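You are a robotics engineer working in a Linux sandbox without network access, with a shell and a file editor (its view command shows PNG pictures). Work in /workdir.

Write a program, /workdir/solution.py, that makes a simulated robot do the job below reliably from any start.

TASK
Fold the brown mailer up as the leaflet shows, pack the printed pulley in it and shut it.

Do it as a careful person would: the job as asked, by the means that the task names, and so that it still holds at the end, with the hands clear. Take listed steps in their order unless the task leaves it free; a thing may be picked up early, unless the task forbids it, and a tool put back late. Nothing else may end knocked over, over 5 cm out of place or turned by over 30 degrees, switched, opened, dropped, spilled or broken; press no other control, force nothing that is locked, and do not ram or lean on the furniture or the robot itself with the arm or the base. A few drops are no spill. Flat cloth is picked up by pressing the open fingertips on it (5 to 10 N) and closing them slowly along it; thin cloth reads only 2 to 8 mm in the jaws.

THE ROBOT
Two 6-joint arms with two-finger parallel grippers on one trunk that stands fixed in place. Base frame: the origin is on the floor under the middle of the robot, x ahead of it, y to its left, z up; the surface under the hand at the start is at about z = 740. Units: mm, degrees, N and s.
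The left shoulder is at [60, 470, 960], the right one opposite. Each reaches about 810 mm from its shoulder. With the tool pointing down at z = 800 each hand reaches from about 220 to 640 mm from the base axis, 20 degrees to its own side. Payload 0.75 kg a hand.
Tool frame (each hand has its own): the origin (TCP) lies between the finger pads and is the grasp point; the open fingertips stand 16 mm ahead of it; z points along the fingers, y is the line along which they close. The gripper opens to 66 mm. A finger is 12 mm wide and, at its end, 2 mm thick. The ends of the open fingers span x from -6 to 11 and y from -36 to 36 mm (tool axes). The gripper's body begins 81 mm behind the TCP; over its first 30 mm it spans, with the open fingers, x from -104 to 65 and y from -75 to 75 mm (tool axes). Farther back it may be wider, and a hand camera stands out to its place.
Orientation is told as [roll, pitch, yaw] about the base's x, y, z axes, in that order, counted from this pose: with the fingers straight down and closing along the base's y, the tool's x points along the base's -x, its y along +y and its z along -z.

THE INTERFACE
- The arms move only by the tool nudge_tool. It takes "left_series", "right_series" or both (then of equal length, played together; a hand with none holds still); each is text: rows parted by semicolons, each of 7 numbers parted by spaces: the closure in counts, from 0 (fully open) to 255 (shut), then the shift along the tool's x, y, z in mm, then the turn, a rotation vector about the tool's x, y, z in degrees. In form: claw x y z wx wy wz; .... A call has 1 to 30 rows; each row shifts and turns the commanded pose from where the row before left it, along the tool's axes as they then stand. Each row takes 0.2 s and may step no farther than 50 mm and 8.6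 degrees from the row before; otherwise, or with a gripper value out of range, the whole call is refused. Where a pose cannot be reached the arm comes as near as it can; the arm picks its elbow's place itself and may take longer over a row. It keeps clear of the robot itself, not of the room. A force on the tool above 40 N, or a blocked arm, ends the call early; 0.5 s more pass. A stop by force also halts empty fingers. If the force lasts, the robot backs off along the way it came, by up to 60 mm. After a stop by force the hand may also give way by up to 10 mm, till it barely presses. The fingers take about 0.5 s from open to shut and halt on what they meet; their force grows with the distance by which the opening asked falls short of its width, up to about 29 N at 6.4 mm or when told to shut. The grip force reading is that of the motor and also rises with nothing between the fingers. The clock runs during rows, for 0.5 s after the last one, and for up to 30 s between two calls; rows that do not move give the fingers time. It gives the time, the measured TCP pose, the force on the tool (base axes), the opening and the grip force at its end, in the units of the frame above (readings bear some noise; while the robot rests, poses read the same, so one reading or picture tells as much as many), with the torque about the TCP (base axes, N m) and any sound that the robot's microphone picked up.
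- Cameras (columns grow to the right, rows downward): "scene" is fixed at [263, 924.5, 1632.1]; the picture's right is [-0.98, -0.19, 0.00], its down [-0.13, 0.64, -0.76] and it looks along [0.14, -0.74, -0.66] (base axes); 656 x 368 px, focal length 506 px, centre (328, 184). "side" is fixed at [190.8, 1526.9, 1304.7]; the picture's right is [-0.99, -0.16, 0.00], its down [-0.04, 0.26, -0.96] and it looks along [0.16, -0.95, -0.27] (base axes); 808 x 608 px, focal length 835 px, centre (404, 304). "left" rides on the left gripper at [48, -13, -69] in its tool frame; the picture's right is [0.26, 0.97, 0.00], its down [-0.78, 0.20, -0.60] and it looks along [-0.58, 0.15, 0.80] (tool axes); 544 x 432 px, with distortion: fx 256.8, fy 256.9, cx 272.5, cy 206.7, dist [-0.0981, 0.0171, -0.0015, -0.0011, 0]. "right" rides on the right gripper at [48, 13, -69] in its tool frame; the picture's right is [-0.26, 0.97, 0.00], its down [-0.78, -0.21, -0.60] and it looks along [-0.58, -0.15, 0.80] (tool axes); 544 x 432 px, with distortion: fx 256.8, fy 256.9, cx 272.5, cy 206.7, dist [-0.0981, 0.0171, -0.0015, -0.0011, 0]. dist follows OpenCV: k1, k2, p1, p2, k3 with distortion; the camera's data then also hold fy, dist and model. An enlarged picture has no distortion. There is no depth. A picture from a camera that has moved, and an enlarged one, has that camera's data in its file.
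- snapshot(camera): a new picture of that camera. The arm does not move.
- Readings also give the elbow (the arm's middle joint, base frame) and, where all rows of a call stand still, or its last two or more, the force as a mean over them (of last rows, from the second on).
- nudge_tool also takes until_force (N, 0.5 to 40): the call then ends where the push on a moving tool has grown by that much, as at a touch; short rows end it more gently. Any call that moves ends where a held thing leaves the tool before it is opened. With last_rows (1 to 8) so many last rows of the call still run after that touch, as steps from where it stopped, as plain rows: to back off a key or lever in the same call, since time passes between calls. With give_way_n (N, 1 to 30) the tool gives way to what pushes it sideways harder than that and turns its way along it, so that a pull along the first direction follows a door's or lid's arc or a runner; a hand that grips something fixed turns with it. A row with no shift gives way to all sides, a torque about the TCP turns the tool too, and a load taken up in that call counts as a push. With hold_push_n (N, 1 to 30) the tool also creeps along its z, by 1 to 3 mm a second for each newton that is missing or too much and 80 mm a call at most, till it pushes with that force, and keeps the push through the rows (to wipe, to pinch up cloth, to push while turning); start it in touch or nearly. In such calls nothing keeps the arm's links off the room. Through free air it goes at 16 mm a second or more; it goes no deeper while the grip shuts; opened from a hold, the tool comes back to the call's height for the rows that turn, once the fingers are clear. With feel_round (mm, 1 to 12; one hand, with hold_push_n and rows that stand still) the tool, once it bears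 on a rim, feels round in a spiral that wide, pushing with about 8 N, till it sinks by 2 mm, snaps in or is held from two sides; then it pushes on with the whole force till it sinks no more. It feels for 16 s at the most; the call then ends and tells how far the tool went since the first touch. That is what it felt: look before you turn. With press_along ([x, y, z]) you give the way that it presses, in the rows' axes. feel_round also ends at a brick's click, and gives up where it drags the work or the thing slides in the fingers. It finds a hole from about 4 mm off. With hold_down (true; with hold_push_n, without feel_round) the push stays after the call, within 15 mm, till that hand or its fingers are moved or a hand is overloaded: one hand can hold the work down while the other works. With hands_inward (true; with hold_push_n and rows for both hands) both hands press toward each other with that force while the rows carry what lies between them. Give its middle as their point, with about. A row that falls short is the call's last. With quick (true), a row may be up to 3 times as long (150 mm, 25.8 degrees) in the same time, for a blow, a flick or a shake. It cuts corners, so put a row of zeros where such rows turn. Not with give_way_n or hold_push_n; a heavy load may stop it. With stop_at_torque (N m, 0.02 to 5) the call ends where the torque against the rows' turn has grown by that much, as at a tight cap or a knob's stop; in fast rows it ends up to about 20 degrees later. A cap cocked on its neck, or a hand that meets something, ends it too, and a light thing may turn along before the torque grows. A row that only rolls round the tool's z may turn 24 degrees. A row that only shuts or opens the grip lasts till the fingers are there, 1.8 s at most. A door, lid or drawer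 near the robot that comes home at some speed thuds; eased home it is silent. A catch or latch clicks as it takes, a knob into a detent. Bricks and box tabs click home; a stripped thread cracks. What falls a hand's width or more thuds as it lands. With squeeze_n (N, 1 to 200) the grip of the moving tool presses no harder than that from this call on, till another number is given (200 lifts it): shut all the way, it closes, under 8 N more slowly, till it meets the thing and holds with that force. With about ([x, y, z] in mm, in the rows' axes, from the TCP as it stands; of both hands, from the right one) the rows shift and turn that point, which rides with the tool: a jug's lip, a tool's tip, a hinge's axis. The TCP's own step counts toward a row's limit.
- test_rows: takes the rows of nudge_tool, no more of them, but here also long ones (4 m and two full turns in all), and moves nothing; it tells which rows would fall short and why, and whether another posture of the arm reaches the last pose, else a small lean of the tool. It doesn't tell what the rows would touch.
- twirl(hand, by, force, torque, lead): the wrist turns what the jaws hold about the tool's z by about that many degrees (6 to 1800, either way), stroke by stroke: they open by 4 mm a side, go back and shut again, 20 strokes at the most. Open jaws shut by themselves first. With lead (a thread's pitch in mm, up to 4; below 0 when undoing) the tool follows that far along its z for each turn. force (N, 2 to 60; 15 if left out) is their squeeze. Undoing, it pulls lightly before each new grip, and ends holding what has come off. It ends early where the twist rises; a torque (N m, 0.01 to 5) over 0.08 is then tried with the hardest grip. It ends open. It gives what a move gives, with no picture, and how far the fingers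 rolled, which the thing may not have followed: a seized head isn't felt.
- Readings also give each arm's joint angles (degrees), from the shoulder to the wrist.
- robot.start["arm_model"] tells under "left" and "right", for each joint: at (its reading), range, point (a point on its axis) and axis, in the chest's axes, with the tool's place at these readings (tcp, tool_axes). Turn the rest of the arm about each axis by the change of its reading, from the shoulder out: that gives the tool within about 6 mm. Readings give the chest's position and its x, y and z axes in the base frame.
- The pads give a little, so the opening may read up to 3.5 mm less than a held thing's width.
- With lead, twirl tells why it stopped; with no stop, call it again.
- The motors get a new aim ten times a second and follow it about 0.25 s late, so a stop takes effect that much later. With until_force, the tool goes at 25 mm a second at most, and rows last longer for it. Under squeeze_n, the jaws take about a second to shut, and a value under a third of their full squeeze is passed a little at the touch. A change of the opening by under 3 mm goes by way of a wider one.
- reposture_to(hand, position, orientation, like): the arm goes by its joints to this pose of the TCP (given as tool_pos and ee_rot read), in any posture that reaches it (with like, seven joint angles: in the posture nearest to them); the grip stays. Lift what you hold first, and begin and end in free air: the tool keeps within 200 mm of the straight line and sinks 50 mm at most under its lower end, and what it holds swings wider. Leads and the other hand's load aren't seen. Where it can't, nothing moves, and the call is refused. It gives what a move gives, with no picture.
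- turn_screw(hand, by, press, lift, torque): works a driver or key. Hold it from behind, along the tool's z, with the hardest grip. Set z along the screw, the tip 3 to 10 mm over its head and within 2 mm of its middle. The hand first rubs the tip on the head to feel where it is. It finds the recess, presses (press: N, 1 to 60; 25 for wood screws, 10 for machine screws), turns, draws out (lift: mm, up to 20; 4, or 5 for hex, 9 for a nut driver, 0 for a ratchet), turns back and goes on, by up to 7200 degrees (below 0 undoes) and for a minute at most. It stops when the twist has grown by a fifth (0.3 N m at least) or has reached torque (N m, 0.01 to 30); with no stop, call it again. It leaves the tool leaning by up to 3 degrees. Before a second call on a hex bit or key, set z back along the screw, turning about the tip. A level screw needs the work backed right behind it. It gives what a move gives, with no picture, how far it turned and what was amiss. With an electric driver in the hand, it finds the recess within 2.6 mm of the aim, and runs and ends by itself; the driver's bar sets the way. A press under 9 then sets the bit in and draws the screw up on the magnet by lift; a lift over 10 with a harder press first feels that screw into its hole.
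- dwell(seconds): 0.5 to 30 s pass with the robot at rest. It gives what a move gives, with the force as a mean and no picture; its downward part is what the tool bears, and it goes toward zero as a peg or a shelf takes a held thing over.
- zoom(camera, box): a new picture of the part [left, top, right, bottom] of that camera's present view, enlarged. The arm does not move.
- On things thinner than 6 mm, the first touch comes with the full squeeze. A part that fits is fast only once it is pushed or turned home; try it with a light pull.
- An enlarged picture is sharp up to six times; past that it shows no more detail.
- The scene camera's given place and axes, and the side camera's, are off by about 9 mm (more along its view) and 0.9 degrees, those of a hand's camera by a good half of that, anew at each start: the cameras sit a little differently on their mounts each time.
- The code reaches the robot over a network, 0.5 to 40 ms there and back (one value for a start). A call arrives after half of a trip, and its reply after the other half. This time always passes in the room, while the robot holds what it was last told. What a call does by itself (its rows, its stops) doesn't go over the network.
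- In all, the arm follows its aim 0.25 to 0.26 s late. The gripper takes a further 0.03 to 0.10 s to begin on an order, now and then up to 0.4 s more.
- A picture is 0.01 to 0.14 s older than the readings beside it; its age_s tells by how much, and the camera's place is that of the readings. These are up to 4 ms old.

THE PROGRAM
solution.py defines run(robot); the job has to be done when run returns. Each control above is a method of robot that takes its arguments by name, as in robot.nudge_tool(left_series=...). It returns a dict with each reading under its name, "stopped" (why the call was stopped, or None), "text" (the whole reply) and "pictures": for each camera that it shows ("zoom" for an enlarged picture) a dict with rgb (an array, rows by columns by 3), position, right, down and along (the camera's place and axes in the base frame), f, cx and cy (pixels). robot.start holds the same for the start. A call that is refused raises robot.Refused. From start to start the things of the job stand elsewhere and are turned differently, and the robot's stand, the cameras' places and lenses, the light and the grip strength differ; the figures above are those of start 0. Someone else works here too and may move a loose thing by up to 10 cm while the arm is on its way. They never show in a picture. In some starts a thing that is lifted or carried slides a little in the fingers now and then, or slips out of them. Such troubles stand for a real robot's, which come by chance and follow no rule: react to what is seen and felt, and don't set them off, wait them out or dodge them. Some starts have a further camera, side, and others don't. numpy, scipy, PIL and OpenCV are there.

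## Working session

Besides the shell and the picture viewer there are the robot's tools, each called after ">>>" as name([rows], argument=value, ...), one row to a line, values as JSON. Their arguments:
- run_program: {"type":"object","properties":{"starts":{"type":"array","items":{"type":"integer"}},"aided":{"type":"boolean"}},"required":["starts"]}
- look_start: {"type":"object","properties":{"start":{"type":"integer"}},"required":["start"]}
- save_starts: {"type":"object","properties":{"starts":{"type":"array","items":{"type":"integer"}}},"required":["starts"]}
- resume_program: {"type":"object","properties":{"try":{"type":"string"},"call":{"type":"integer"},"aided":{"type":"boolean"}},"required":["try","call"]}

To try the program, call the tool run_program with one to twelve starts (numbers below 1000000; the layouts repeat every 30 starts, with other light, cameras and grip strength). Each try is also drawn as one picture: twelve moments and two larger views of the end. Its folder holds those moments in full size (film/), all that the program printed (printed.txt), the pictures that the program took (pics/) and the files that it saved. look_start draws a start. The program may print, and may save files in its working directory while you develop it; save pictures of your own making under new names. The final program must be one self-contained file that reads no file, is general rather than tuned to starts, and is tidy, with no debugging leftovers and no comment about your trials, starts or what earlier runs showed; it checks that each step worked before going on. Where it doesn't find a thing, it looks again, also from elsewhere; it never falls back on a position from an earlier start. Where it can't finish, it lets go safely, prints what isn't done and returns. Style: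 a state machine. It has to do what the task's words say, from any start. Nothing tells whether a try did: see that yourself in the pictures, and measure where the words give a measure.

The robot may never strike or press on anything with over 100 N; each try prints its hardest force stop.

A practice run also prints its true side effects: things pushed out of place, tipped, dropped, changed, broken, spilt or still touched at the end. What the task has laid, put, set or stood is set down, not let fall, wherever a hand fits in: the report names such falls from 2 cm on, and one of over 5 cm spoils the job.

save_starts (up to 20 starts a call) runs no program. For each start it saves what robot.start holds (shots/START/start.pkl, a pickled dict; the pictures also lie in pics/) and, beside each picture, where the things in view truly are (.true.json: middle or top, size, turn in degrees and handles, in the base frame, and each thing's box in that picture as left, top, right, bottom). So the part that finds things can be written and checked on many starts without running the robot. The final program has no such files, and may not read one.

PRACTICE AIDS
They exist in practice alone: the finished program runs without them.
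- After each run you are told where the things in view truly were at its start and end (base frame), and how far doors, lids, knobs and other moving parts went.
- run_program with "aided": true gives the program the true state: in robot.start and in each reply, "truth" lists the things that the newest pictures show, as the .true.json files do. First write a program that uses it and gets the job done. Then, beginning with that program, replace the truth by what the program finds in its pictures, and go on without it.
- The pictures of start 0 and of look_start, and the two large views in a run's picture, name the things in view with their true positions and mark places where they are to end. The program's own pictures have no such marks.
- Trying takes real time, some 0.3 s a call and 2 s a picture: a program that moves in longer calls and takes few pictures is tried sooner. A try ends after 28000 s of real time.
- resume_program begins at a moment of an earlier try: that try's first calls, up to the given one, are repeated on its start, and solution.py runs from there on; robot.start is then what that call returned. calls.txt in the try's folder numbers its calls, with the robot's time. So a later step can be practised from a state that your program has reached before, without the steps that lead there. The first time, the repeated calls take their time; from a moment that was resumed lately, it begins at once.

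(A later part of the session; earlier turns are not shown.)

```bash
cd /workdir && ls dev runs | head -80 && wc -l dev/*.py && cat dev/p1_arm.py
```

```text
dev:
D.pkl
a1.py
a2.py
a3.py
a4.py
a5.py
a6.py
an.py
dbg.py
dry.py
e.py
e1.py
e10.py
e2.py
e3.py
e4.py
e5.py
e6.py
e7.py
e8.py
e9.py
lib0.py
mk.py
mk.sh
p1_arm.py
p2_cal.py
p3_flat.py
p4_box.py
p5_job.py
t.py
t2.py
t3.py
vis0.py
x.sh

runs:
002_start1
003_start1
004_start1
005_start1
005_start9
006_start9
007_start9
008_start9
009_start1
010_start1
011_start1
012_start1
013_start1
014_start1
015_start1
016_start1
017_start1
018_start1
019_start1
020_start1
021_start1
022_start1
023_start1
024_start1
025_start1
026_start1
027_start1
028_start1
029_start1
   13 dev/a1.py
   18 dev/a2.py
   35 dev/a3.py
   29 dev/a4.py
   50 dev/a5.py
   39 dev/a6.py
   11 dev/an.py
   85 dev/dbg.py
   74 dev/dry.py
    9 dev/e.py
   24 dev/e1.py
   15 dev/e10.py
   25 dev/e2.py
   12 dev/e3.py
   18 dev/e4.py
   21 dev/e5.py
   15 dev/e6.py
   14 dev/e7.py
   17 dev/e8.py
   18 dev/e9.py
   80 dev/lib0.py
    7 dev/mk.py
  285 dev/p1_arm.py
   99 dev/p2_cal.py
   65 dev/p3_flat.py
   66 dev/p4_box.py
  233 dev/p5_job.py
   12 dev/t.py
   21 dev/t2.py
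    9 dev/t3.py
   49 dev/vis0.py
 1468 total
import cv2
import numpy as np
from scipy.ndimage import map_coordinates
from scipy.optimize import least_squares
from scipy.spatial.transform import Rotation

# ---------------------------------------------------------------- geometry helpers

HANDS = ("left", "right")
SIDE = {"left": 1, "right": -1}
OTHER = {"left": "right", "right": "left"}
TABLE_Z = 740.0
UP = np.array([0.0, 0.0, 1.0])
TOOL_DOWN = np.diag([-1.0, 1.0, -1.0])


def vec(*values):
    return np.array(values, float)


def unit(v):
    return np.asarray(v, float) / np.linalg.norm(v)


def cosd(a):
    return np.cos(np.radians(a))


def sind(a):
    return np.sin(np.radians(a))


def cross(a, b):
    return a[..., [1, 2, 0]] * b[..., [2, 0, 1]] - a[..., [2, 0, 1]] * b[..., [1, 2, 0]]


def turn(rotvec):
    """Rotation matrix of a rotation vector in degrees."""
    w = np.radians(np.asarray(rotvec, float))
    angle = np.sqrt(w @ w)
    if angle < 1e-12:
        return np.eye(3)
    x, y, z = w / angle
    k = np.array([[0, -z, y], [z, 0, -x], [-y, x, 0]])
    return np.eye(3) + np.sin(angle) * k + (1 - np.cos(angle)) * k @ k


def turn_of(matrix):
    return np.degrees(Rotation.from_matrix(matrix).as_rotvec())


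def nearest_rotation(matrix):
    return Rotation.from_matrix(matrix).as_matrix()


def tool_axes(z, x=None, y=None):
    """Tool orientation with the fingers along z and its x (or y) as near as can be to the given one."""
    z = unit(z)
    if x is None:
        x = cross(np.asarray(y, float), z)
    x = np.asarray(x, float)
    x = unit(x - z * (x @ z))
    return np.column_stack([x, cross(z, x), z])


# ---------------------------------------------------------------- arms

TIP = vec(4.0, 0.0, 15.5)                       # middle of the fingertips, tool frame
WRIST_TO_TIP = vec(4.0, 0.0, 215.5)
REACH = 585.0                                   # from the shoulder to the wrist, with a margin
JOINTS = [0, 1, 3, 4, 5, 6]                     # the third reading is no real joint
STIFFNESS = vec(43, 265, 227, 78, 37, 10.4)     # N m per radian
FRICTION_LAG = vec(0.30, 0.60, 0.50, 0.15, 0.17, 0.35)   # degrees
SAG = vec(0, 0.125, 0.125, 0.6, 0.8, 0)         # degrees per N m of the arm's own weight
LINK_MASS = vec(0.8, 0.8, 0.3, 0.4, 0.7)
# Spread of the unknowns: joint zeros, shift and tilt of the arm's foot, flex under its weight.
ERROR_SPREAD = vec(1, 1, 1, 3, 3, 4, 4, 4, 2, 0.4, 0.4, 0.1, 0.001, 0.08, 0.15, 0.4, 0.4, 0.001)


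def claw_for(opening):
    return int(round(np.clip(255 * (1 - opening / 66), 0, 255)))


class Arm:
    """One arm: kinematics, the errors of its readings, and what it was last told."""

    def __init__(self, name, start):
        model = start["arm_model"][name]
        chest = vec(0, 0, round(start["chest position"][2]))
        self.name = name
        self.zero = np.array(model["at"])[JOINTS]
        self.limits = np.array(model["range"])[JOINTS]
        self.points = np.array(model["point"])[JOINTS] + chest
        self.axes = np.array([unit(a) for a in np.array(model["axis"])[JOINTS]])
        self.tool = nearest_rotation(np.array(model["tool_axes"]).T)
        self.tip = np.array(model["tcp"]) + chest + self.tool @ TIP
        self.shoulder = self.points[1]
        self.errors = np.zeros(len(ERROR_SPREAD))
        self.mount = None
        self.q = self.zero.copy()
        self.read(start)
        self.claw = claw_for(self.opening)
        self.adopt_reading()
        self.trim = np.zeros(6)

    def chain(self, q):
        """Fingertip, tool axes, joint places and joint axes at these joint angles."""
        rot, shift, points, axes = np.eye(3), np.zeros(3), [], []
        for point, axis, angle in zip(self.points, self.axes, q - self.zero):
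            points.append(rot @ point + shift)
            axes.append(rot @ axis)
            rot = rot @ turn(axis * angle)
            shift = points[-1] - rot @ point
        return rot @ self.tip + shift, rot @ self.tool, np.array(points), np.array(axes)

    @staticmethod
    def weight_torque(tip, rot, points, axes):
        centres = np.vstack([(points[1:5] + points[2:6]) / 2, tip - rot @ vec(14, 0, 115)])
        carried = np.triu(np.ones((6, 5)), -1) * LINK_MASS
        lever = carried @ centres - carried.sum(1)[:, None] * points
        return 9.81e-3 * (cross(lever, -UP) * axes).sum(1)

    def true_pose(self, q, errors=None):
        """Where fingertip and tool really are when the joints read q."""
        e = self.errors if errors is None else errors
        tip, rot = self.chain(q + e[:6] + e[12:] * self.weight_torque(*self.chain(q)))[:2]
        tilt = turn(e[9:12])
        return self.shoulder + tilt @ (tip - self.shoulder) + e[6:9], tilt @ rot

    def solve(self, tip, rot, q, pose_of=None):
        """Joint readings near q that give this pose, and how far short they fall (mm)."""
        pose_of = pose_of or self.true_pose
        for _ in range(40):
            at, axes_at = pose_of(q)[:2]
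            miss = np.r_[tip - at, 200 * np.radians(turn_of(rot @ axes_at.T))]
            if np.linalg.norm(miss) < 0.03:
                break
            at, _, points, axes = self.chain(q)
            jac = np.r_[cross(axes, at - points).T, 200 * axes.T]
            step = np.degrees(np.linalg.solve(jac.T @ jac + 20 * np.eye(6), jac.T @ miss))
            q = np.clip(q + step * min(1, 15 / np.abs(step).max()), *self.limits.T)
        return q, np.linalg.norm(miss)

    def within_reach(self, tip, rot):
        """These tool axes, leaned toward the shoulder as far as the arm needs to reach tip."""
        for _ in range(80):
            if np.linalg.norm(tip - rot @ WRIST_TO_TIP - self.shoulder) < REACH:
                break
            rot = turn(unit(cross(rot[:, 2], tip - self.shoulder))) @ rot
        return rot

    def way_round(self, start, goal):
        """Poses on the straight line between two poses, the wrist turning within its limits."""
        q0 = self.solve(start.tip, self.within_reach(start.tip, start.rot), self.aim_q)[0]
        rot = self.within_reach(goal.tip, goal.rot)
        found = [self.solve(goal.tip, rot, np.r_[q0[:3], 0, 60, roll]) for roll in (-110, 0, 110)]
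        q1 = min(found, key=lambda f: f[1] + (f[0][4] < 0))[0]
        count = int(np.abs(q1 - q0)[3:].max() // 30) + 1
        return [Pose(start.tip + (goal.tip - start.tip) * f, self.true_pose(q0 + (q1 - q0) * f)[1], goal.opening)
                for f in np.arange(1, count) / count] + [goal]

    def read(self, reply):
        n = self.name
        self.read_rot = Rotation.from_euler("xyz", reply[n + "_ee_rot"], degrees=True).as_matrix() @ TOOL_DOWN
        self.read_tcp = np.array(reply[n + "_tool_pos"], float)
        self.q = np.array(reply[n + "_joint angles"], float)[JOINTS]
        self.opening = reply[n + "_opening"]
        self.force = np.array(reply.get(n + "_mean force", reply[n + "_wrist_force"]), float)

    def adopt_reading(self):
        """After a stop the robot takes the measured pose as its command."""
        at, axes_at = self.chain(self.q - SAG * self.weight_torque(*self.chain(self.q)))[:2]
        self.command = (at - axes_at @ TIP, axes_at)
        self.aim_q = self.q.copy()
        self.aim = self.true_pose(self.q)
        self.slack = np.zeros(6)
        self.push = np.zeros(3)

    @property
    def pose(self):
        return self.true_pose(self.q)

    @property
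    def felt(self):
        """The force that the fingertip exerts, from how far the soft joints lag behind their aim."""
        at, _, points, axes = self.chain(self.q)
        levers = cross(axes, at - points) / 1000
        torque = STIFFNESS * np.radians(self.aim_q + self.trim - self.q) + levers @ self.push
        doubt = STIFFNESS * np.radians(FRICTION_LAG)
        levers, torque = levers / doubt[:, None], torque / doubt
        return np.linalg.solve(levers.T @ levers + np.eye(3) / 60, levers.T @ torque)

    def row_to(self, tip, rot, claw, push):
        """The row that brings the fingertip to this pose, pushing with this force (N)."""
        q, _ = self.solve(tip, rot, self.aim_q)
        self.slack = np.clip(self.slack + (q - self.aim_q) / 0.08, -1, 1)
        at, axes_at, points, axes = self.chain(q)
        torque = cross(axes, at - points) @ push / 1000
        lead = (FRICTION_LAG * self.slack - SAG * self.weight_torque(at, axes_at, points, axes)
                + np.degrees(torque / STIFFNESS) + self.trim)
        at, axes_at = self.chain(q + lead)[:2]
        tcp = at - axes_at @ TIP
        last_tcp, last_rot = self.command
        step = np.round(np.r_[last_rot.T @ (tcp - last_tcp), turn_of(last_rot.T @ axes_at)], 3)
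        step[3:] *= min(1, 8.55 / (np.linalg.norm(step[3:]) + 1e-9))
        self.command = (tcp, last_rot @ turn(step[3:]))
        self.aim, self.aim_q, self.claw, self.push = (tip, rot), q, claw, push
        return "%d " % claw + " ".join("%.3f" % s for s in step)


class Trouble(Exception):
    """A step did not go as planned."""


class Pose:
    """Aim for a hand: fingertip, tool axes, opening (mm) and push (N); None keeps what it was."""

    def __init__(self, tip=None, rot=None, opening=None, push=None):
        self.tip, self.rot, self.opening, self.push = tip, rot, opening, push


class Body:
    """Moves both hands through fingertip poses in the room's true coordinates."""

    def __init__(self, robot):
        self.robot = robot
        self.arms = {h: Arm(h, robot.start) for h in HANDS}
        self.reply = robot.start

    def take(self, reply):
        self.reply = reply
        for arm in self.arms.values():
            arm.read(reply)

    def reposture(self, hand, tcp):
        self.take(self.robot.reposture_to(hand=hand, position=list(map(float, tcp)), orientation=[0, 0, 0]))
        arm = self.arms[hand]
        arm.adopt_reading()
        if not self.reply["stopped"]:
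            arm.command = (np.array(tcp, float), TOOL_DOWN)

    def move(self, ways, step=25.0, rest=0):
        """Plays each hand's poses, leg by leg together."""
        ways = {h: w if isinstance(w, list) else [w] for h, w in ways.items()}
        rows = {h: [] for h in ways}
        last = {h: (*self.arms[h].aim, self.arms[h].claw, self.arms[h].push) for h in ways}
        for leg in range(max(map(len, ways.values()))):
            goal, count = {}, 1
            for h, way in ways.items():
                p = way[leg] if leg < len(way) else Pose()
                wanted = (p.tip, p.rot, None if p.opening is None else claw_for(p.opening), p.push)
                tip, rot, claw, push = (old if new is None else new for old, new in zip(last[h], wanted))
                goal[h] = (tip, self.arms[h].within_reach(tip, rot), claw, push)
                count = max(count, np.linalg.norm(goal[h][0] - last[h][0]) / step,
                            np.linalg.norm(turn_of(last[h][1].T @ goal[h][1])) / 7.5,
                            np.linalg.norm(goal[h][3] - last[h][3]) / 6)
            count = int(np.ceil(count))
            for h in ways:
                (tip0, rot0, _, push0), (tip1, rot1, claw, push1) = last[h], goal[h]
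                swing = turn_of(rot0.T @ rot1)
                rows[h] += [(tip0 + (tip1 - tip0) * f, rot0 @ turn(swing * f), claw, push0 + (push1 - push0) * f)
                            for f in np.arange(1, count + 1) / count]
            last = goal
        rows = {h: r + r[-1:] * rest for h, r in rows.items()}
        for first in range(0, max(map(len, rows.values())), 30):
            series = {h + "_series": "; ".join(self.arms[h].row_to(*row) for row in r[first:first + 30])
                      for h, r in rows.items()}
            self.take(self.robot.nudge_tool(**series))
            stop = self.reply["stopped"] or next((key for key in self.reply if "out of reach" in key), None)
            if stop:
                for arm in self.arms.values():
                    arm.adopt_reading()
                raise Trouble(stop)

    def settle(self, hand, tolerance=0.7):
        """In free air, trims the command till the fingertip rests on its aim."""
        arm = self.arms[hand]
        for attempt in range(4):
            if np.linalg.norm(arm.aim[0] - arm.pose[0]) < tolerance:
                break
            miss = arm.aim_q - arm.q
            turned = miss * arm.slack < 0
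            arm.trim = np.clip(arm.trim + np.clip(miss, -0.3, 0.3) * np.where(turned, 0.3, 0.8), -0.6, 0.6)
            arm.slack = np.where(np.abs(miss) > 0.07, np.sign(miss), arm.slack)
            self.move({hand: Pose()})
```

```bash
cd /workdir && cat dev/p4_box.py dev/p5_job.py
```

```text
# ---------------------------------------------------------------- the mailer

# The blank's own frame: origin under the middle of its floor, u toward the lid, v to the left.
MID = 1.5                                       # half the card's thickness; the creases lie there


def mirrored(half):
    return half + [(u, -v) for u, v in half[::-1] if v]


def blank_panels():
    """For each panel: its parent, a point of its crease, the way it runs from there, its outline."""
    panels = {
        "floor": (None, None, None, mirrored([(-54, 88.4), (54.2, 88.4)])),
        "front": ("floor", (-54, 0), (-1, 0),
                  mirrored([(-97, 0), (-98, 4.5), (-101, 8.3), (-107, 10.3), (-107, 85), (-54, 85)])),
        "back": ("floor", (54.2, 0), (1, 0), mirrored([(54.2, 85), (107.1, 85)])),
        "lid": ("back", (107.1, 0), (1, 0), mirrored([(107.1, 77.3), (211.6, 77.3)])),
        "flap": ("lid", (211.6, 0), (1, 0),
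                 mirrored([(211.6, 72.5), (238, 72.3), (247, 70), (254, 64.5), (258, 58), (259, 50)]))}
    ear = [(105, 85), (103.5, 112), (90.5, 136), (62, 136), (58.3, 132), (56.5, 85)]
    for hand, s in SIDE.items():
        for name, parent, crease, outline in (
                ("front ear", "front", 85, [(-u, v) for u, v in ear]),
                ("back ear", "back", 85, ear[::-1]),
                ("outer", "floor", 88.4, [(-55.5, 88.4), (-55.5, 141.3), (55.5, 141.3), (55.5, 88.4)]),
                ("top", hand + " outer", 141.3, [(-51, 141.3), (-50.5, 148), (50.5, 148), (51, 141.3)]),
                ("inner", hand + " top", 148, [(-50.5, 148), (-48.5, 200), (48.5, 200), (50.5, 148)]),
                ("wing", "lid", 77.3,
                 [(110, 77.3), (114.8, 91), (123, 101), (134, 110), (155, 121.5), (191, 121.5), (205, 77.3)])):
            panels[hand + " " + name] = (parent, (0, s * crease), (0, s), [(u, s * v) for u, v in outline][::s])
    return panels


PANELS = blank_panels()


class Mailer:
    """Where the mailer lies (x, y, yaw) and how far each crease is folded."""

    def __init__(self, place, angles=None):
        self.place = np.array(place, float)
        self.angles = dict(angles or {name: 0.0 for name in PANELS})
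        self.frames = {"floor": (turn([0, 0, place[2]]), vec(place[0], place[1], TABLE_Z))}
        self.axes = self.frames["floor"][0]

    def folded(self, angles):
        return Mailer(self.place, {**self.angles, **angles})

    def frame(self, name):
        if name not in self.frames:
            parent, crease, way, _ = PANELS[name]
            rot, shift = self.frame(parent)
            fold, pivot = turn(self.angles[name] * vec(way[1], -way[0], 0)), vec(*crease, MID)
            self.frames[name] = rot @ fold, shift + rot @ (pivot - fold @ pivot)
        return self.frames[name]

    def at(self, u, v, z, panel="floor"):
        """Where the point is now that lies at u, v, z while the blank is flat and rides on this panel."""
        rot, shift = self.frame(panel)
        return rot @ vec(u, v, z) + shift

    def tool(self, lean_u, lean_v, x):
        """Tool axes with the wrist leaning toward u and v by these degrees and x near that way."""
        return self.axes @ tool_axes(-vec(*np.tan(np.radians([lean_u, lean_v])), 1), x=[*x, 0])

# ---------------------------------------------------------------- the job

NO_PUSH = np.zeros(3)


def finger_at(point, rot, toward, opening, push=NO_PUSH):
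    """Pose that puts on point the tip of the finger which lies toward that direction."""
    y = rot[:, 1] * np.sign(rot[:, 1] @ toward)
    return Pose(point - y * opening / 2, rot, opening, push)


class Job:
    def __init__(self, body, box):
        self.body, self.arms, self.box = body, body.arms, box

    def go(self, hand, way, step=25.0, rest=0):
        self.body.move({hand: way}, step, rest)

    def travel(self, goals, height):
        """Brings hands to their poses by way of this height over the table."""
        ways = {}
        for hand, goal in goals.items():
            tip, rot = self.arms[hand].aim
            start = Pose(vec(*tip[:2], max(tip[2], TABLE_Z + height)), rot)
            above = Pose(vec(*goal.tip[:2], max(goal.tip[2], TABLE_Z + height)), goal.rot, goal.opening)
            ways[hand] = [Pose(push=NO_PUSH), start] + self.arms[hand].way_round(start, above) + [goal]
        self.body.move(ways, 30)

    def press(self, hand, way, step=8.0):
        """Moves one hand against the card while the other, if it holds the card down, pushes back."""
        way = way if isinstance(way, list) else [way]
        ways, down = {hand: way}, self.arms[OTHER[hand]].push[2]
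        if down < -5:
            ways[OTHER[hand]] = [Pose(push=None if p.push is None else vec(*-0.7 * p.push[:2], down)) for p in way]
        self.body.move(ways, step)

    def park(self, facing):
        """Draws hands back beside the mailer and turns their cameras toward the lid (1) or from it (-1)."""
        box = self.box
        spot = {h: box.at(-10, SIDE[h] * 210, 85) for h in facing}
        self.travel({h: Pose(spot[h], self.arms[h].aim[1]) for h in facing}, 85)
        self.travel({h: Pose(spot[h], box.tool(0, SIDE[h] * 15, (x, 0))) for h, x in facing.items()}, 85)

    def follow(self, hand, poses, limit=10):
        """Goes from pose to pose against the card, making up for how far the soft arm gives."""
        arm = self.arms[hand]
        for pose in poses:
            felt = arm.felt
            pose.push = felt * min(1, limit / (np.linalg.norm(felt) + 1e-9))
            self.press(hand, pose)
            rep('f%s' % (self.box.axes.T @ arm.felt), hand)

    def hold(self, hand, u, v, lean, x, opening=0, height=75):
        """Presses the card to the table."""
        box, s = self.box, SIDE[hand]
        self.travel({hand: Pose(box.at(u, s * v, 16), box.tool(0, s * lean, (x[0], s * x[1])), opening)}, height)
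        self.go(hand, [Pose(box.at(u, s * v, 5)), Pose(push=-15 * UP)], 4)

    def drag(self, place):
        box = self.box
        u = np.clip(350 - box.place[0], 0, 150)

        def on(box, s, z, force=0):
            return Pose(box.at(u, s * 68, z), box.tool(0, s * 25, (0, s)), 0, -force * UP)

        self.travel({h: on(box, s, 14) for h, s in SIDE.items()}, 40)
        self.body.move({h: [on(box, s, 5), on(box, s, 5, 5)] for h, s in SIDE.items()}, 4)
        between = [Mailer(box.place + (place - box.place) * f, box.angles) for f in np.linspace(0.2, 1, 5)]
        self.body.move({h: [on(b, s, 5, 5) for b in between] for h, s in SIDE.items()}, 8)
        rep('dragged')
        self.box = between[-1]
        self.body.move({h: [on(self.box, s, 5), on(self.box, s, 20)] for h, s in SIDE.items()}, 3)

    def lift_edge(self, hand, panel, u, v, goal, force, height=75):
        """Presses a fingertip on the cut edge of a flat panel and lifts it by friction."""
        box, s, arm = self.box, SIDE[hand], self.arms[hand]
        rot, out = box.tool(0, s * 20, (-1, 0)), box.axes[:, 1] * s
        length = v - abs(PANELS[panel][1][1])

        def on_edge(angle, force, shift, lead=0):
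            b = box.folded({panel: angle})
            return finger_at(b.at(u, s * v, MID + lead, panel) + shift, rot, out, 66, force * b.frame(panel)[0] @ vec(0, -s, 0.15))

        for attempt in range(3):
            self.travel({hand: on_edge(0, 0, 12 * out + 10 * UP)}, height)
            self.go(hand, on_edge(0, 0, 5 * out + 4 * UP), 4)
            self.body.settle(hand, 1.0)
            self.go(hand, [on_edge(0, 0, 5 * out - UP), Pose(push=-4 * UP)], 3)
            low = (arm.pose[0] - on_edge(0, 0, 0).tip) * UP
            rep('table %s' % low[2], hand)
            self.press(hand, [on_edge(0, 0, 5 * out + low), on_edge(0, 3, low), on_edge(0, force, low - out)], 3)
            shift = arm.pose[0] - on_edge(0, 0, 0).tip
            rep('edge %s' % (box.axes.T @ shift), hand)
            angle, foot = 0, arm.pose[0][2]
            for _ in range(14):
                lag = box.folded({panel: angle}).frame(panel)[0].T @ (arm.aim[0] - arm.pose[0])
                if angle > goal or np.linalg.norm(lag[:2]) > 10:
                    break
                self.press(hand, on_edge(angle + 6, force, shift, np.clip(lag[2], 0, 12)), 2)
                angle = np.degrees(np.arcsin(np.clip((arm.pose[0][2] - foot) / length, 0, 1)))
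            rep('%.0f' % angle, hand)
            self.press(hand, [Pose(push=NO_PUSH), on_edge(angle, 0, 14 * out + 8 * UP)], 8)
            rep('released', hand)
            if angle > goal - 5:
                return
        raise Trouble("the %s did not come up" % panel)

    def grip(self, hand, what):
        self.go(hand, Pose(opening=0), rest=3)
        rep('grip %g' % self.arms[hand].opening, hand)
        if not 1 < self.arms[hand].opening < 6:
            raise Trouble("the %s is not in the grip" % what)

    def raise_by_ear(self, hand, wall, angle, skew, bend):
        box, s, e = self.box, SIDE[hand], PANELS[wall][2][0]
        ear = hand + " " + wall + " ear"

        def on_ear(angle, v, opening):
            b = box.folded({ear: bend, wall: angle})
            return Pose(b.at(e * 76, s * v, MID, ear), b.frame(ear)[0] @ tool_axes([-e * sind(skew), -s * cosd(skew), 0], x=[-1, 0, 0]), opening)

        self.hold(OTHER[hand], e * 30, 10, 40, (-1, 0))
        self.lift_edge(hand, ear, e * 76, 136, 40, 7)
        rot, out = on_ear(0, 110, 40).rot, box.axes[:, 1] * s
        self.go(hand, finger_at(box.at(e * 76, s * 146, 22), rot, out, 44))
        self.go(hand, [finger_at(box.at(e * 76, s * 146, 8), rot, out, 44), finger_at(box.at(e * 76, s * 130, 7), rot, out, 44), on_ear(0, 110, 44)], 8)
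        self.grip(hand, ear)
        self.go(hand, [on_ear(a, 110, 0) for a in np.linspace(0, angle, 12)[1:]])
        rep('raised', hand)
        self.go(hand, [on_ear(a, 110, 0) for a in np.linspace(angle, 18, 6)[1:]])
        self.go(hand, Pose(opening=40), rest=3)
        flat = box.folded({wall: 16})
        self.go(hand, [on_ear(18, 155, 40), Pose(flat.at(e * 72, s * 115, 60, ear), rot, 0)], rest=2)
        self.go(hand, [Pose(flat.at(e * 72, s * 122, z, ear)) for z in (25, 12, 0, 0, 12, 50)], 12)
        rep('flat', hand)

    def fold_front(self, hand):
        box, s = self.box, SIDE[hand]
        self.raise_by_ear(hand, "front", 50, 15, 55); cp('frontup')
        self.hold(OTHER[hand], 28, 20, 42, (-1, 0), height=16)

        def behind(angle, gap=0):
            b, steep = box.folded({"front": angle}), box.folded({"front": max(angle, 85)})
            overlap = np.interp(angle, [20, 60], [11, 15])
            point = b.at(-107, s * 45, -1, "front") + steep.frame("front")[0] @ vec(overlap, 0, -gap)
            return finger_at(point, box.tool(-3, s * 10, (0, -s)), -box.axes[:, 0], np.interp(angle, [60, 120], [66, 36]))

        self.travel({hand: behind(20, 7)}, 60)
        self.follow(hand, [behind(a) for a in (20, 35, 50, 65, 80, 100, 120, 135, 150, 162, 168, 168)])
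        self.body.robot.dwell(seconds=3)
        self.press(hand, [behind(a) for a in (140, 120, 100, 85)] + [Pose(behind(85).tip + 35 * UP)], 12)
        self.box = box.folded({"front": 85}); rep('front')

    def fold_back(self, hand):
        box, s, wing = self.box, SIDE[hand], hand + " wing"
        self.raise_by_ear(OTHER[hand], "back", 46, 27, 55); cp('backup')

        def on_wing(angle, v=95, opening=0):
            b = box.folded({wing: np.interp(angle, [12, 40, 105, 146], [32, 8, 5, -14]), "back": angle, "lid": np.interp(angle, [12, 35, 100, 160], [0, 6, 4, -9])})
            skew = np.interp(angle, [15, 38], [4, 22])
            return Pose(b.at(186, s * v, MID, wing), b.frame(wing)[0] @ tool_axes([-sind(skew), -s * cosd(skew), 0], x=[1, 0, 0]), opening)

        def under(angle, v, below, opening=40):
            b = box.folded({"back": angle, "lid": np.interp(angle, [12, 35], [0, 6])})
            return finger_at(b.at(186, s * v, -below, wing), on_wing(angle).rot, -UP, opening)

        self.park({hand: -1, OTHER[hand]: 1})
        self.travel({hand: under(12, 140, 18)}, 110)
        self.hold(OTHER[hand], -24, 50, 15, (1, 0))
        self.go(hand, [under(12, 103, 18), under(20, 100, 12), under(30, 97, 6), under(38, 95, 2)]
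                + [under(38, 95, -2, opening) for opening in (30, 20, 10, 4)], 10)
        self.grip(hand, wing)
        self.go(hand, [on_wing(a) for a in range(40, 86, 5)]); rep(85, hand)
        self.go(hand, [on_wing(a) for a in range(80, 39, -5)])
        self.hold(OTHER[hand], 0, 155, 45, (0, 1), 60); rep('held', hand); cp('wing2')
        self.go(hand, [on_wing(a) for a in range(45, 141, 5)]); rep(140, hand)
        self.follow(hand, [on_wing(a) for a in (150, 160, 160)], 8)
        self.body.robot.dwell(seconds=8)
        self.press(hand, [Pose(push=NO_PUSH)] + [on_wing(a) for a in range(155, 84, -5)], 25)
        self.go(hand, Pose(opening=60), rest=3)
        self.go(hand, on_wing(85, 150, 60))
        self.box = box.folded({"back": 82}); rep('back')

    def fold_ear(self, hand, wall):
        box, s, e = self.box, SIDE[hand], PANELS[wall][2][0]
        ear = hand + " " + wall + " ear"

        def behind(angle, gap=6):
            return Pose(box.folded({ear: angle}).at(e * 70, s * 124, -gap, ear), box.tool(0, s * 53, (-1, 0)), 0)

        self.travel({hand: Pose(box.at(e * 72, s * 150, 22), behind(0).rot, 0)}, 70)
        self.go(hand, behind(0, 16))
        self.follow(hand, [behind(a) for a in (15, 40, 65, 90, 110, 130, 145, 145)], 5)
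        self.body.robot.dwell(seconds=3)
        self.press(hand, [Pose(push=NO_PUSH)] + [behind(a, 10) for a in (125, 100, 75, 50)])
        self.box = box.folded({ear: 80}); rep(ear)

    def fold_side(self, hand):
        box, s = self.box, SIDE[hand]
        outer, top, inner = (hand + " " + n for n in ("outer", "top", "inner"))
        out = box.axes[:, 1] * s
        self.park({hand: -1, OTHER[hand]: 1})
        self.hold(OTHER[hand], -20, 46, 3, (1, 0))
        self.lift_edge(hand, inner, 0, 200, 45, 10); cp(hand + 'lifted')
        self.roll_side(hand)

    def roll_side(self, hand):
        box, s = self.box, SIDE[hand]
        outer, top, inner = (hand + " " + n for n in ("outer", "top", "inner"))
        out = box.axes[:, 1] * s

        def pushing(rise, over, bend, r, gap, lean, backing):
            point = box.folded({outer: rise, top: over, inner: bend}).at(-15, s * (148 + r), -gap, inner)
            twist = np.interp(rise, [10, 90], [90, 0])
            rot = box.tool(np.interp(lean, [0, 25, 45], [-3, 0, 6]), s * lean, (cosd(twist), s * sind(twist)))
            opening = max((box.at(0, s * backing, 0) - point) @ out / cosd(lean), 0)
            return finger_at(point, rot, -out, opening)

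        self.travel({hand: Pose(box.at(-8, s * 220, 14), pushing(0, 0, 0, 0, 0, 45, 0).rot, 0)}, 90)
        self.go(hand, [Pose(box.at(-8, s * v, 9)) for v in (215, 200)], 10)
        self.follow(hand, [pushing(*p) for p in (
            (5, 4, 28, 42, 10, 45, 0), (18, 10, 38, 36, 6, 42, 0), (40, 10, 38, 35, 5, 35, 0), (65, 9, 36, 35, 4, 28, 0),
            (88, 9, 38, 33, 2, 26, 90), (90, 14, 56, 30, 1, 26, 102))], 8)
        cp(hand + 'over')
        self.travel({OTHER[hand]: Pose(box.at(-20, -s * 120, 80), self.arms[OTHER[hand]].aim[1])}, 80)
        self.follow(hand, [pushing(*p) for p in ((90, 15, 78, 34, 1, 26, 91), (90, 15, 100, 38, 1, 18, 90), (90, 25, 112, 40, 1, 8, 90), (90, 50, 105, 42, 0, 3, 90))], 8)
        pic(250); cp(hand + '150')
        self.go(hand, Pose(box.at(-15, s * 82, 15), box.tool(-3, 0, (1, 0)), 0, -4 * UP), rest=4)
        rep('pinched %g' % self.arms[hand].opening, hand); pic(250); cp(hand + 'pinched')
        self.go(hand, Pose(opening=36), rest=3); rep('opened', hand)
        self.go(hand, Pose(box.at(-20, s * 80, 80), push=NO_PUSH))
        self.box = box.folded({outer: 90, top: 90, inner: 90}); rep('side')
```

```bash
cd /workdir && cat dev/dbg.py dev/e.py dev/x.sh last.sh dev/t.py
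```

```text
import pickle, base64, time
np.set_printoptions(suppress=True,linewidth=200,formatter={'float_kind':lambda x:'%.0f'%x if abs(x)>3 else '%.1f'%x})
AB={'front wall':'F','back wall':'B','lid':'lid','tuck flap':'flap','left front ear':'lfe','right front ear':'rfe','left back ear':'lbe','right back ear':'rbe','left outer wall':'lo','left wall top':'lt','left inner wall':'li','right outer wall':'ro','right wall top':'rt','right inner wall':'ri','left lid wing':'lw','right lid wing':'rw'}
_out=open('out.txt','w')
_print=print; STRICT=True
def print(*a): _print(*a,file=_out); _out.flush()
SHOWN={}
def angles_of(T):
    A={k:T['brown mailer '+k]['now'] for k in AB if 'brown mailer '+k in T}; m=T.get('brown mailer')
    for wall,e in (('front',-1),('back',1)):
        for sd in ('left','right'):
            t=T.get('brown mailer %s %s ear'%(sd,wall))
            if t and m and wall+' wall' not in A:
                d=turn([0,0,-m['yaw']-90])@np.array(t['axis'])*e*SIDE[sd]; A[wall+' wall']=np.degrees(np.arctan2(d[2],e*d[0]))
    return A
class Spy:
    def __init__(s,robot,n=0): s._r=robot; s.start=robot.start; s.Refused=robot.Refused; s.n=n; s.log=[]; s.last=robot.start
    def __getattr__(s,name):
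        def f(**k):
            r=getattr(s._r,name)(**k); s.n+=1; s.last=r; s.log.append((s.n,name,k,dict(r)))
            for key in r:
                if 'sound' in key or 'hear' in key or 'short' in key or 'reach' in key: print('  #',s.n,key,r[key])
            for l in r['text'].split('\n'):
                if any(w in l for w in ('click','thud')): print('  #',s.n,l[:200])
            return r
        return f
    def truth(s):
        T={t['name']:t for t in s.last.get('truth',[])}; m=T.get('brown mailer')
        o='' if not m else 'box %d,%d,%d t%d '%(*m['centre'][:2],m['yaw']+90,m['tilt'])
        if o==SHOWN.get('o'): o=''
        else: SHOWN['o']=o
        A=angles_of(T)
        return o+' '.join('%s=%.0f'%(AB[k],a) for k,a in A.items() if abs(a-SHOWN.get(k,0))>1.5 and not SHOWN.update({k:a}))
        return o+' '.join('%s=%g'%(a,T['brown mailer '+k]['now']) for k,a in AB.items() if 'brown mailer '+k in T and abs(T['brown mailer '+k]['now'])>0.4)
    def zoom_at(s,cam,p,size):
        c=s.cams[cam]; d=np.array(p)-c['position']; z=d@c['along']
        x=c['cx']+c['f']*(d@c['right'])/z; y=c['cy']+c['f']*(d@c['down'])/z; H,W=c['shape'][:2]
        h=min(H/2,c['f']*size/z/2); w=h*W/H; x=np.clip(x,w,W-w); y=np.clip(y,h,H-h)
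        return s.zoom(camera=cam,box=[int(x-w),int(y-h),int(x+w),int(y+h)])
def checkpoint(name,body,**extra):
    spy=body.robot
    pickle.dump(dict(n=spy.n,cams=spy.cams,arms={h:a.__dict__ for h,a in body.arms.items()},**extra),open('cp_%s.pkl'%name,'wb')); print('CHECKPOINT',name,spy.n)
def begin(robot):
    S=pickle.loads(base64.b64decode(STATE)) if 'STATE' in globals() else None
    spy=Spy(robot,S['n'] if S else 0)
    if S is None:
        spy.cams={k:{**{a:b for a,b in c.items() if a!='rgb'},'shape':c['rgb'].shape} for k,c in robot.start['pictures'].items()}
        return Body(spy),spy,None
    body=Body.__new__(Body); body.robot=spy; body.reply=robot.start; body.arms={}; spy.cams=S['cams']
    for h,d in S['arms'].items(): a=Arm.__new__(Arm); a.__dict__.update(d); body.arms[h]=a
    return body,spy,S
def finish(spy): pickle.dump(spy.log,open('log.pkl','wb'))
def setup(robot):
    global body,spy,S,L,R,J
    body,spy,S=begin(robot); L,R=body.arms['left'],body.arms['right']
    J=Job(body,Mailer(S['place'],S.get('angles')) if S else None)
def loc(p): return J.box.axes.T@(p-J.box.at(0,0,0))
def rep(t='',h=None):
    print(t,'#%d'%spy.n,*['%s %s lag %s'%(k[0].upper(),loc(a.pose[0]),J.box.axes.T@(a.aim[0]-a.pose[0])) for k,a in body.arms.items() if h in(None,k)],spy.truth())
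def cp(name): checkpoint(name,body,place=J.box.place,angles=J.box.angles)
def sync():
    T={t['name']:t for t in spy.last.get('truth',[])}
    J.box=J.box.folded({k.replace(' wall top',' top').replace(' wall','').replace('lid wing','wing').replace('tuck ',''):a for k,a in angles_of(T).items()})
def pic(size=330,z=50,cams=('scene','side')):
    for c in cams: spy.zoom_at(c,J.box.at(0,0,z),size)
def run(robot):
    setup(robot)
    try: exp()
    except Exception:
        import traceback; print(traceback.format_exc()[-330:]); rep('fail'); pic()
    finally: cp("end"); finish(spy)
def cal():
    m={t['name']:t for t in spy.start['truth']}['brown mailer']
    J.box=Mailer(calibrate(body,vec(*m['centre'][:2],m['yaw']+90))); cp('cal')
def flat_look():
    b=J.box
    J.travel({h:Pose(b.at(0,s*110,100),b.tool(0,s*20,(-1,0)),66) for h,s in SIDE.items()},30)
    M=[(v,match_outline(v,b.place)) for v in [snap(body,h) for h in HANDS]]
    def res(x):
        pb,Rb=place_of(x); return np.concatenate([((v.project(P@Rb.T+pb)-hit)*nn).sum(1) for v,(P,hit,nn) in M])
    J.box=Mailer(least_squares(res,b.place).x); print('place',J.box.place)
def resync():
    sync(); m={t['name']:t for t in spy.last['truth']}['brown mailer']
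    J.box=Mailer(vec(m['centre'][0]+2.2,m['centre'][1]-.3,m['yaw']+90),J.box.angles)
def exp():
    J.fold_front('left'); resync(); cp('front')
    J.fold_back('right'); resync(); cp('back')
    for h in ('right','left'):
        if h=='left': J.hold('right',0,155,45,(0,1),60)
        for w in ('back','front'): J.fold_ear(h,w); resync()
    cp('ears'); pic()
    for h in ('left','right'):
        J.fold_side(h); resync(); cp(h+'side'); pic(); assert J.box.angles[h+' inner']+J.box.angles[h+' top']>170
cd /workdir/dev; python3 mk.py p1_arm.py p2_cal.py p3_flat.py p4_box.py p5_job.py dbg.py "$@"
cd /workdir; d=$(ls -d runs/* | tail -1); echo $d $(date +%H:%M); cat $d/out.txt | tail -${1:-200}
z=$(ls $d/pics/*zoom*.png 2>/dev/null | tail -${2:-2}); [ -n "$z" ] && python3 mont.py ${3:-2} ${4:-600} $z
from dry import *
for place in ((355,-15,-6),(375,-15,-4)):
    b,J=new(place); print(place)
    J.fold_front('left'); b.report('front')
    J.fold_back('right'); b.report('back')
    for h in ('right','left'):
        if h=='left': J.hold('right',0,155,45,(0,1),60); b.report('hold')
        for w in ('back','front'):
            b.skip=(h+' '+w+' ear',); J.fold_ear(h,w); b.report(h+w)
    for h in ('left','right'):
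        b.skip=(h+' front ear',h+' back ear')
        J.fold_side(h); b.report('side')
```

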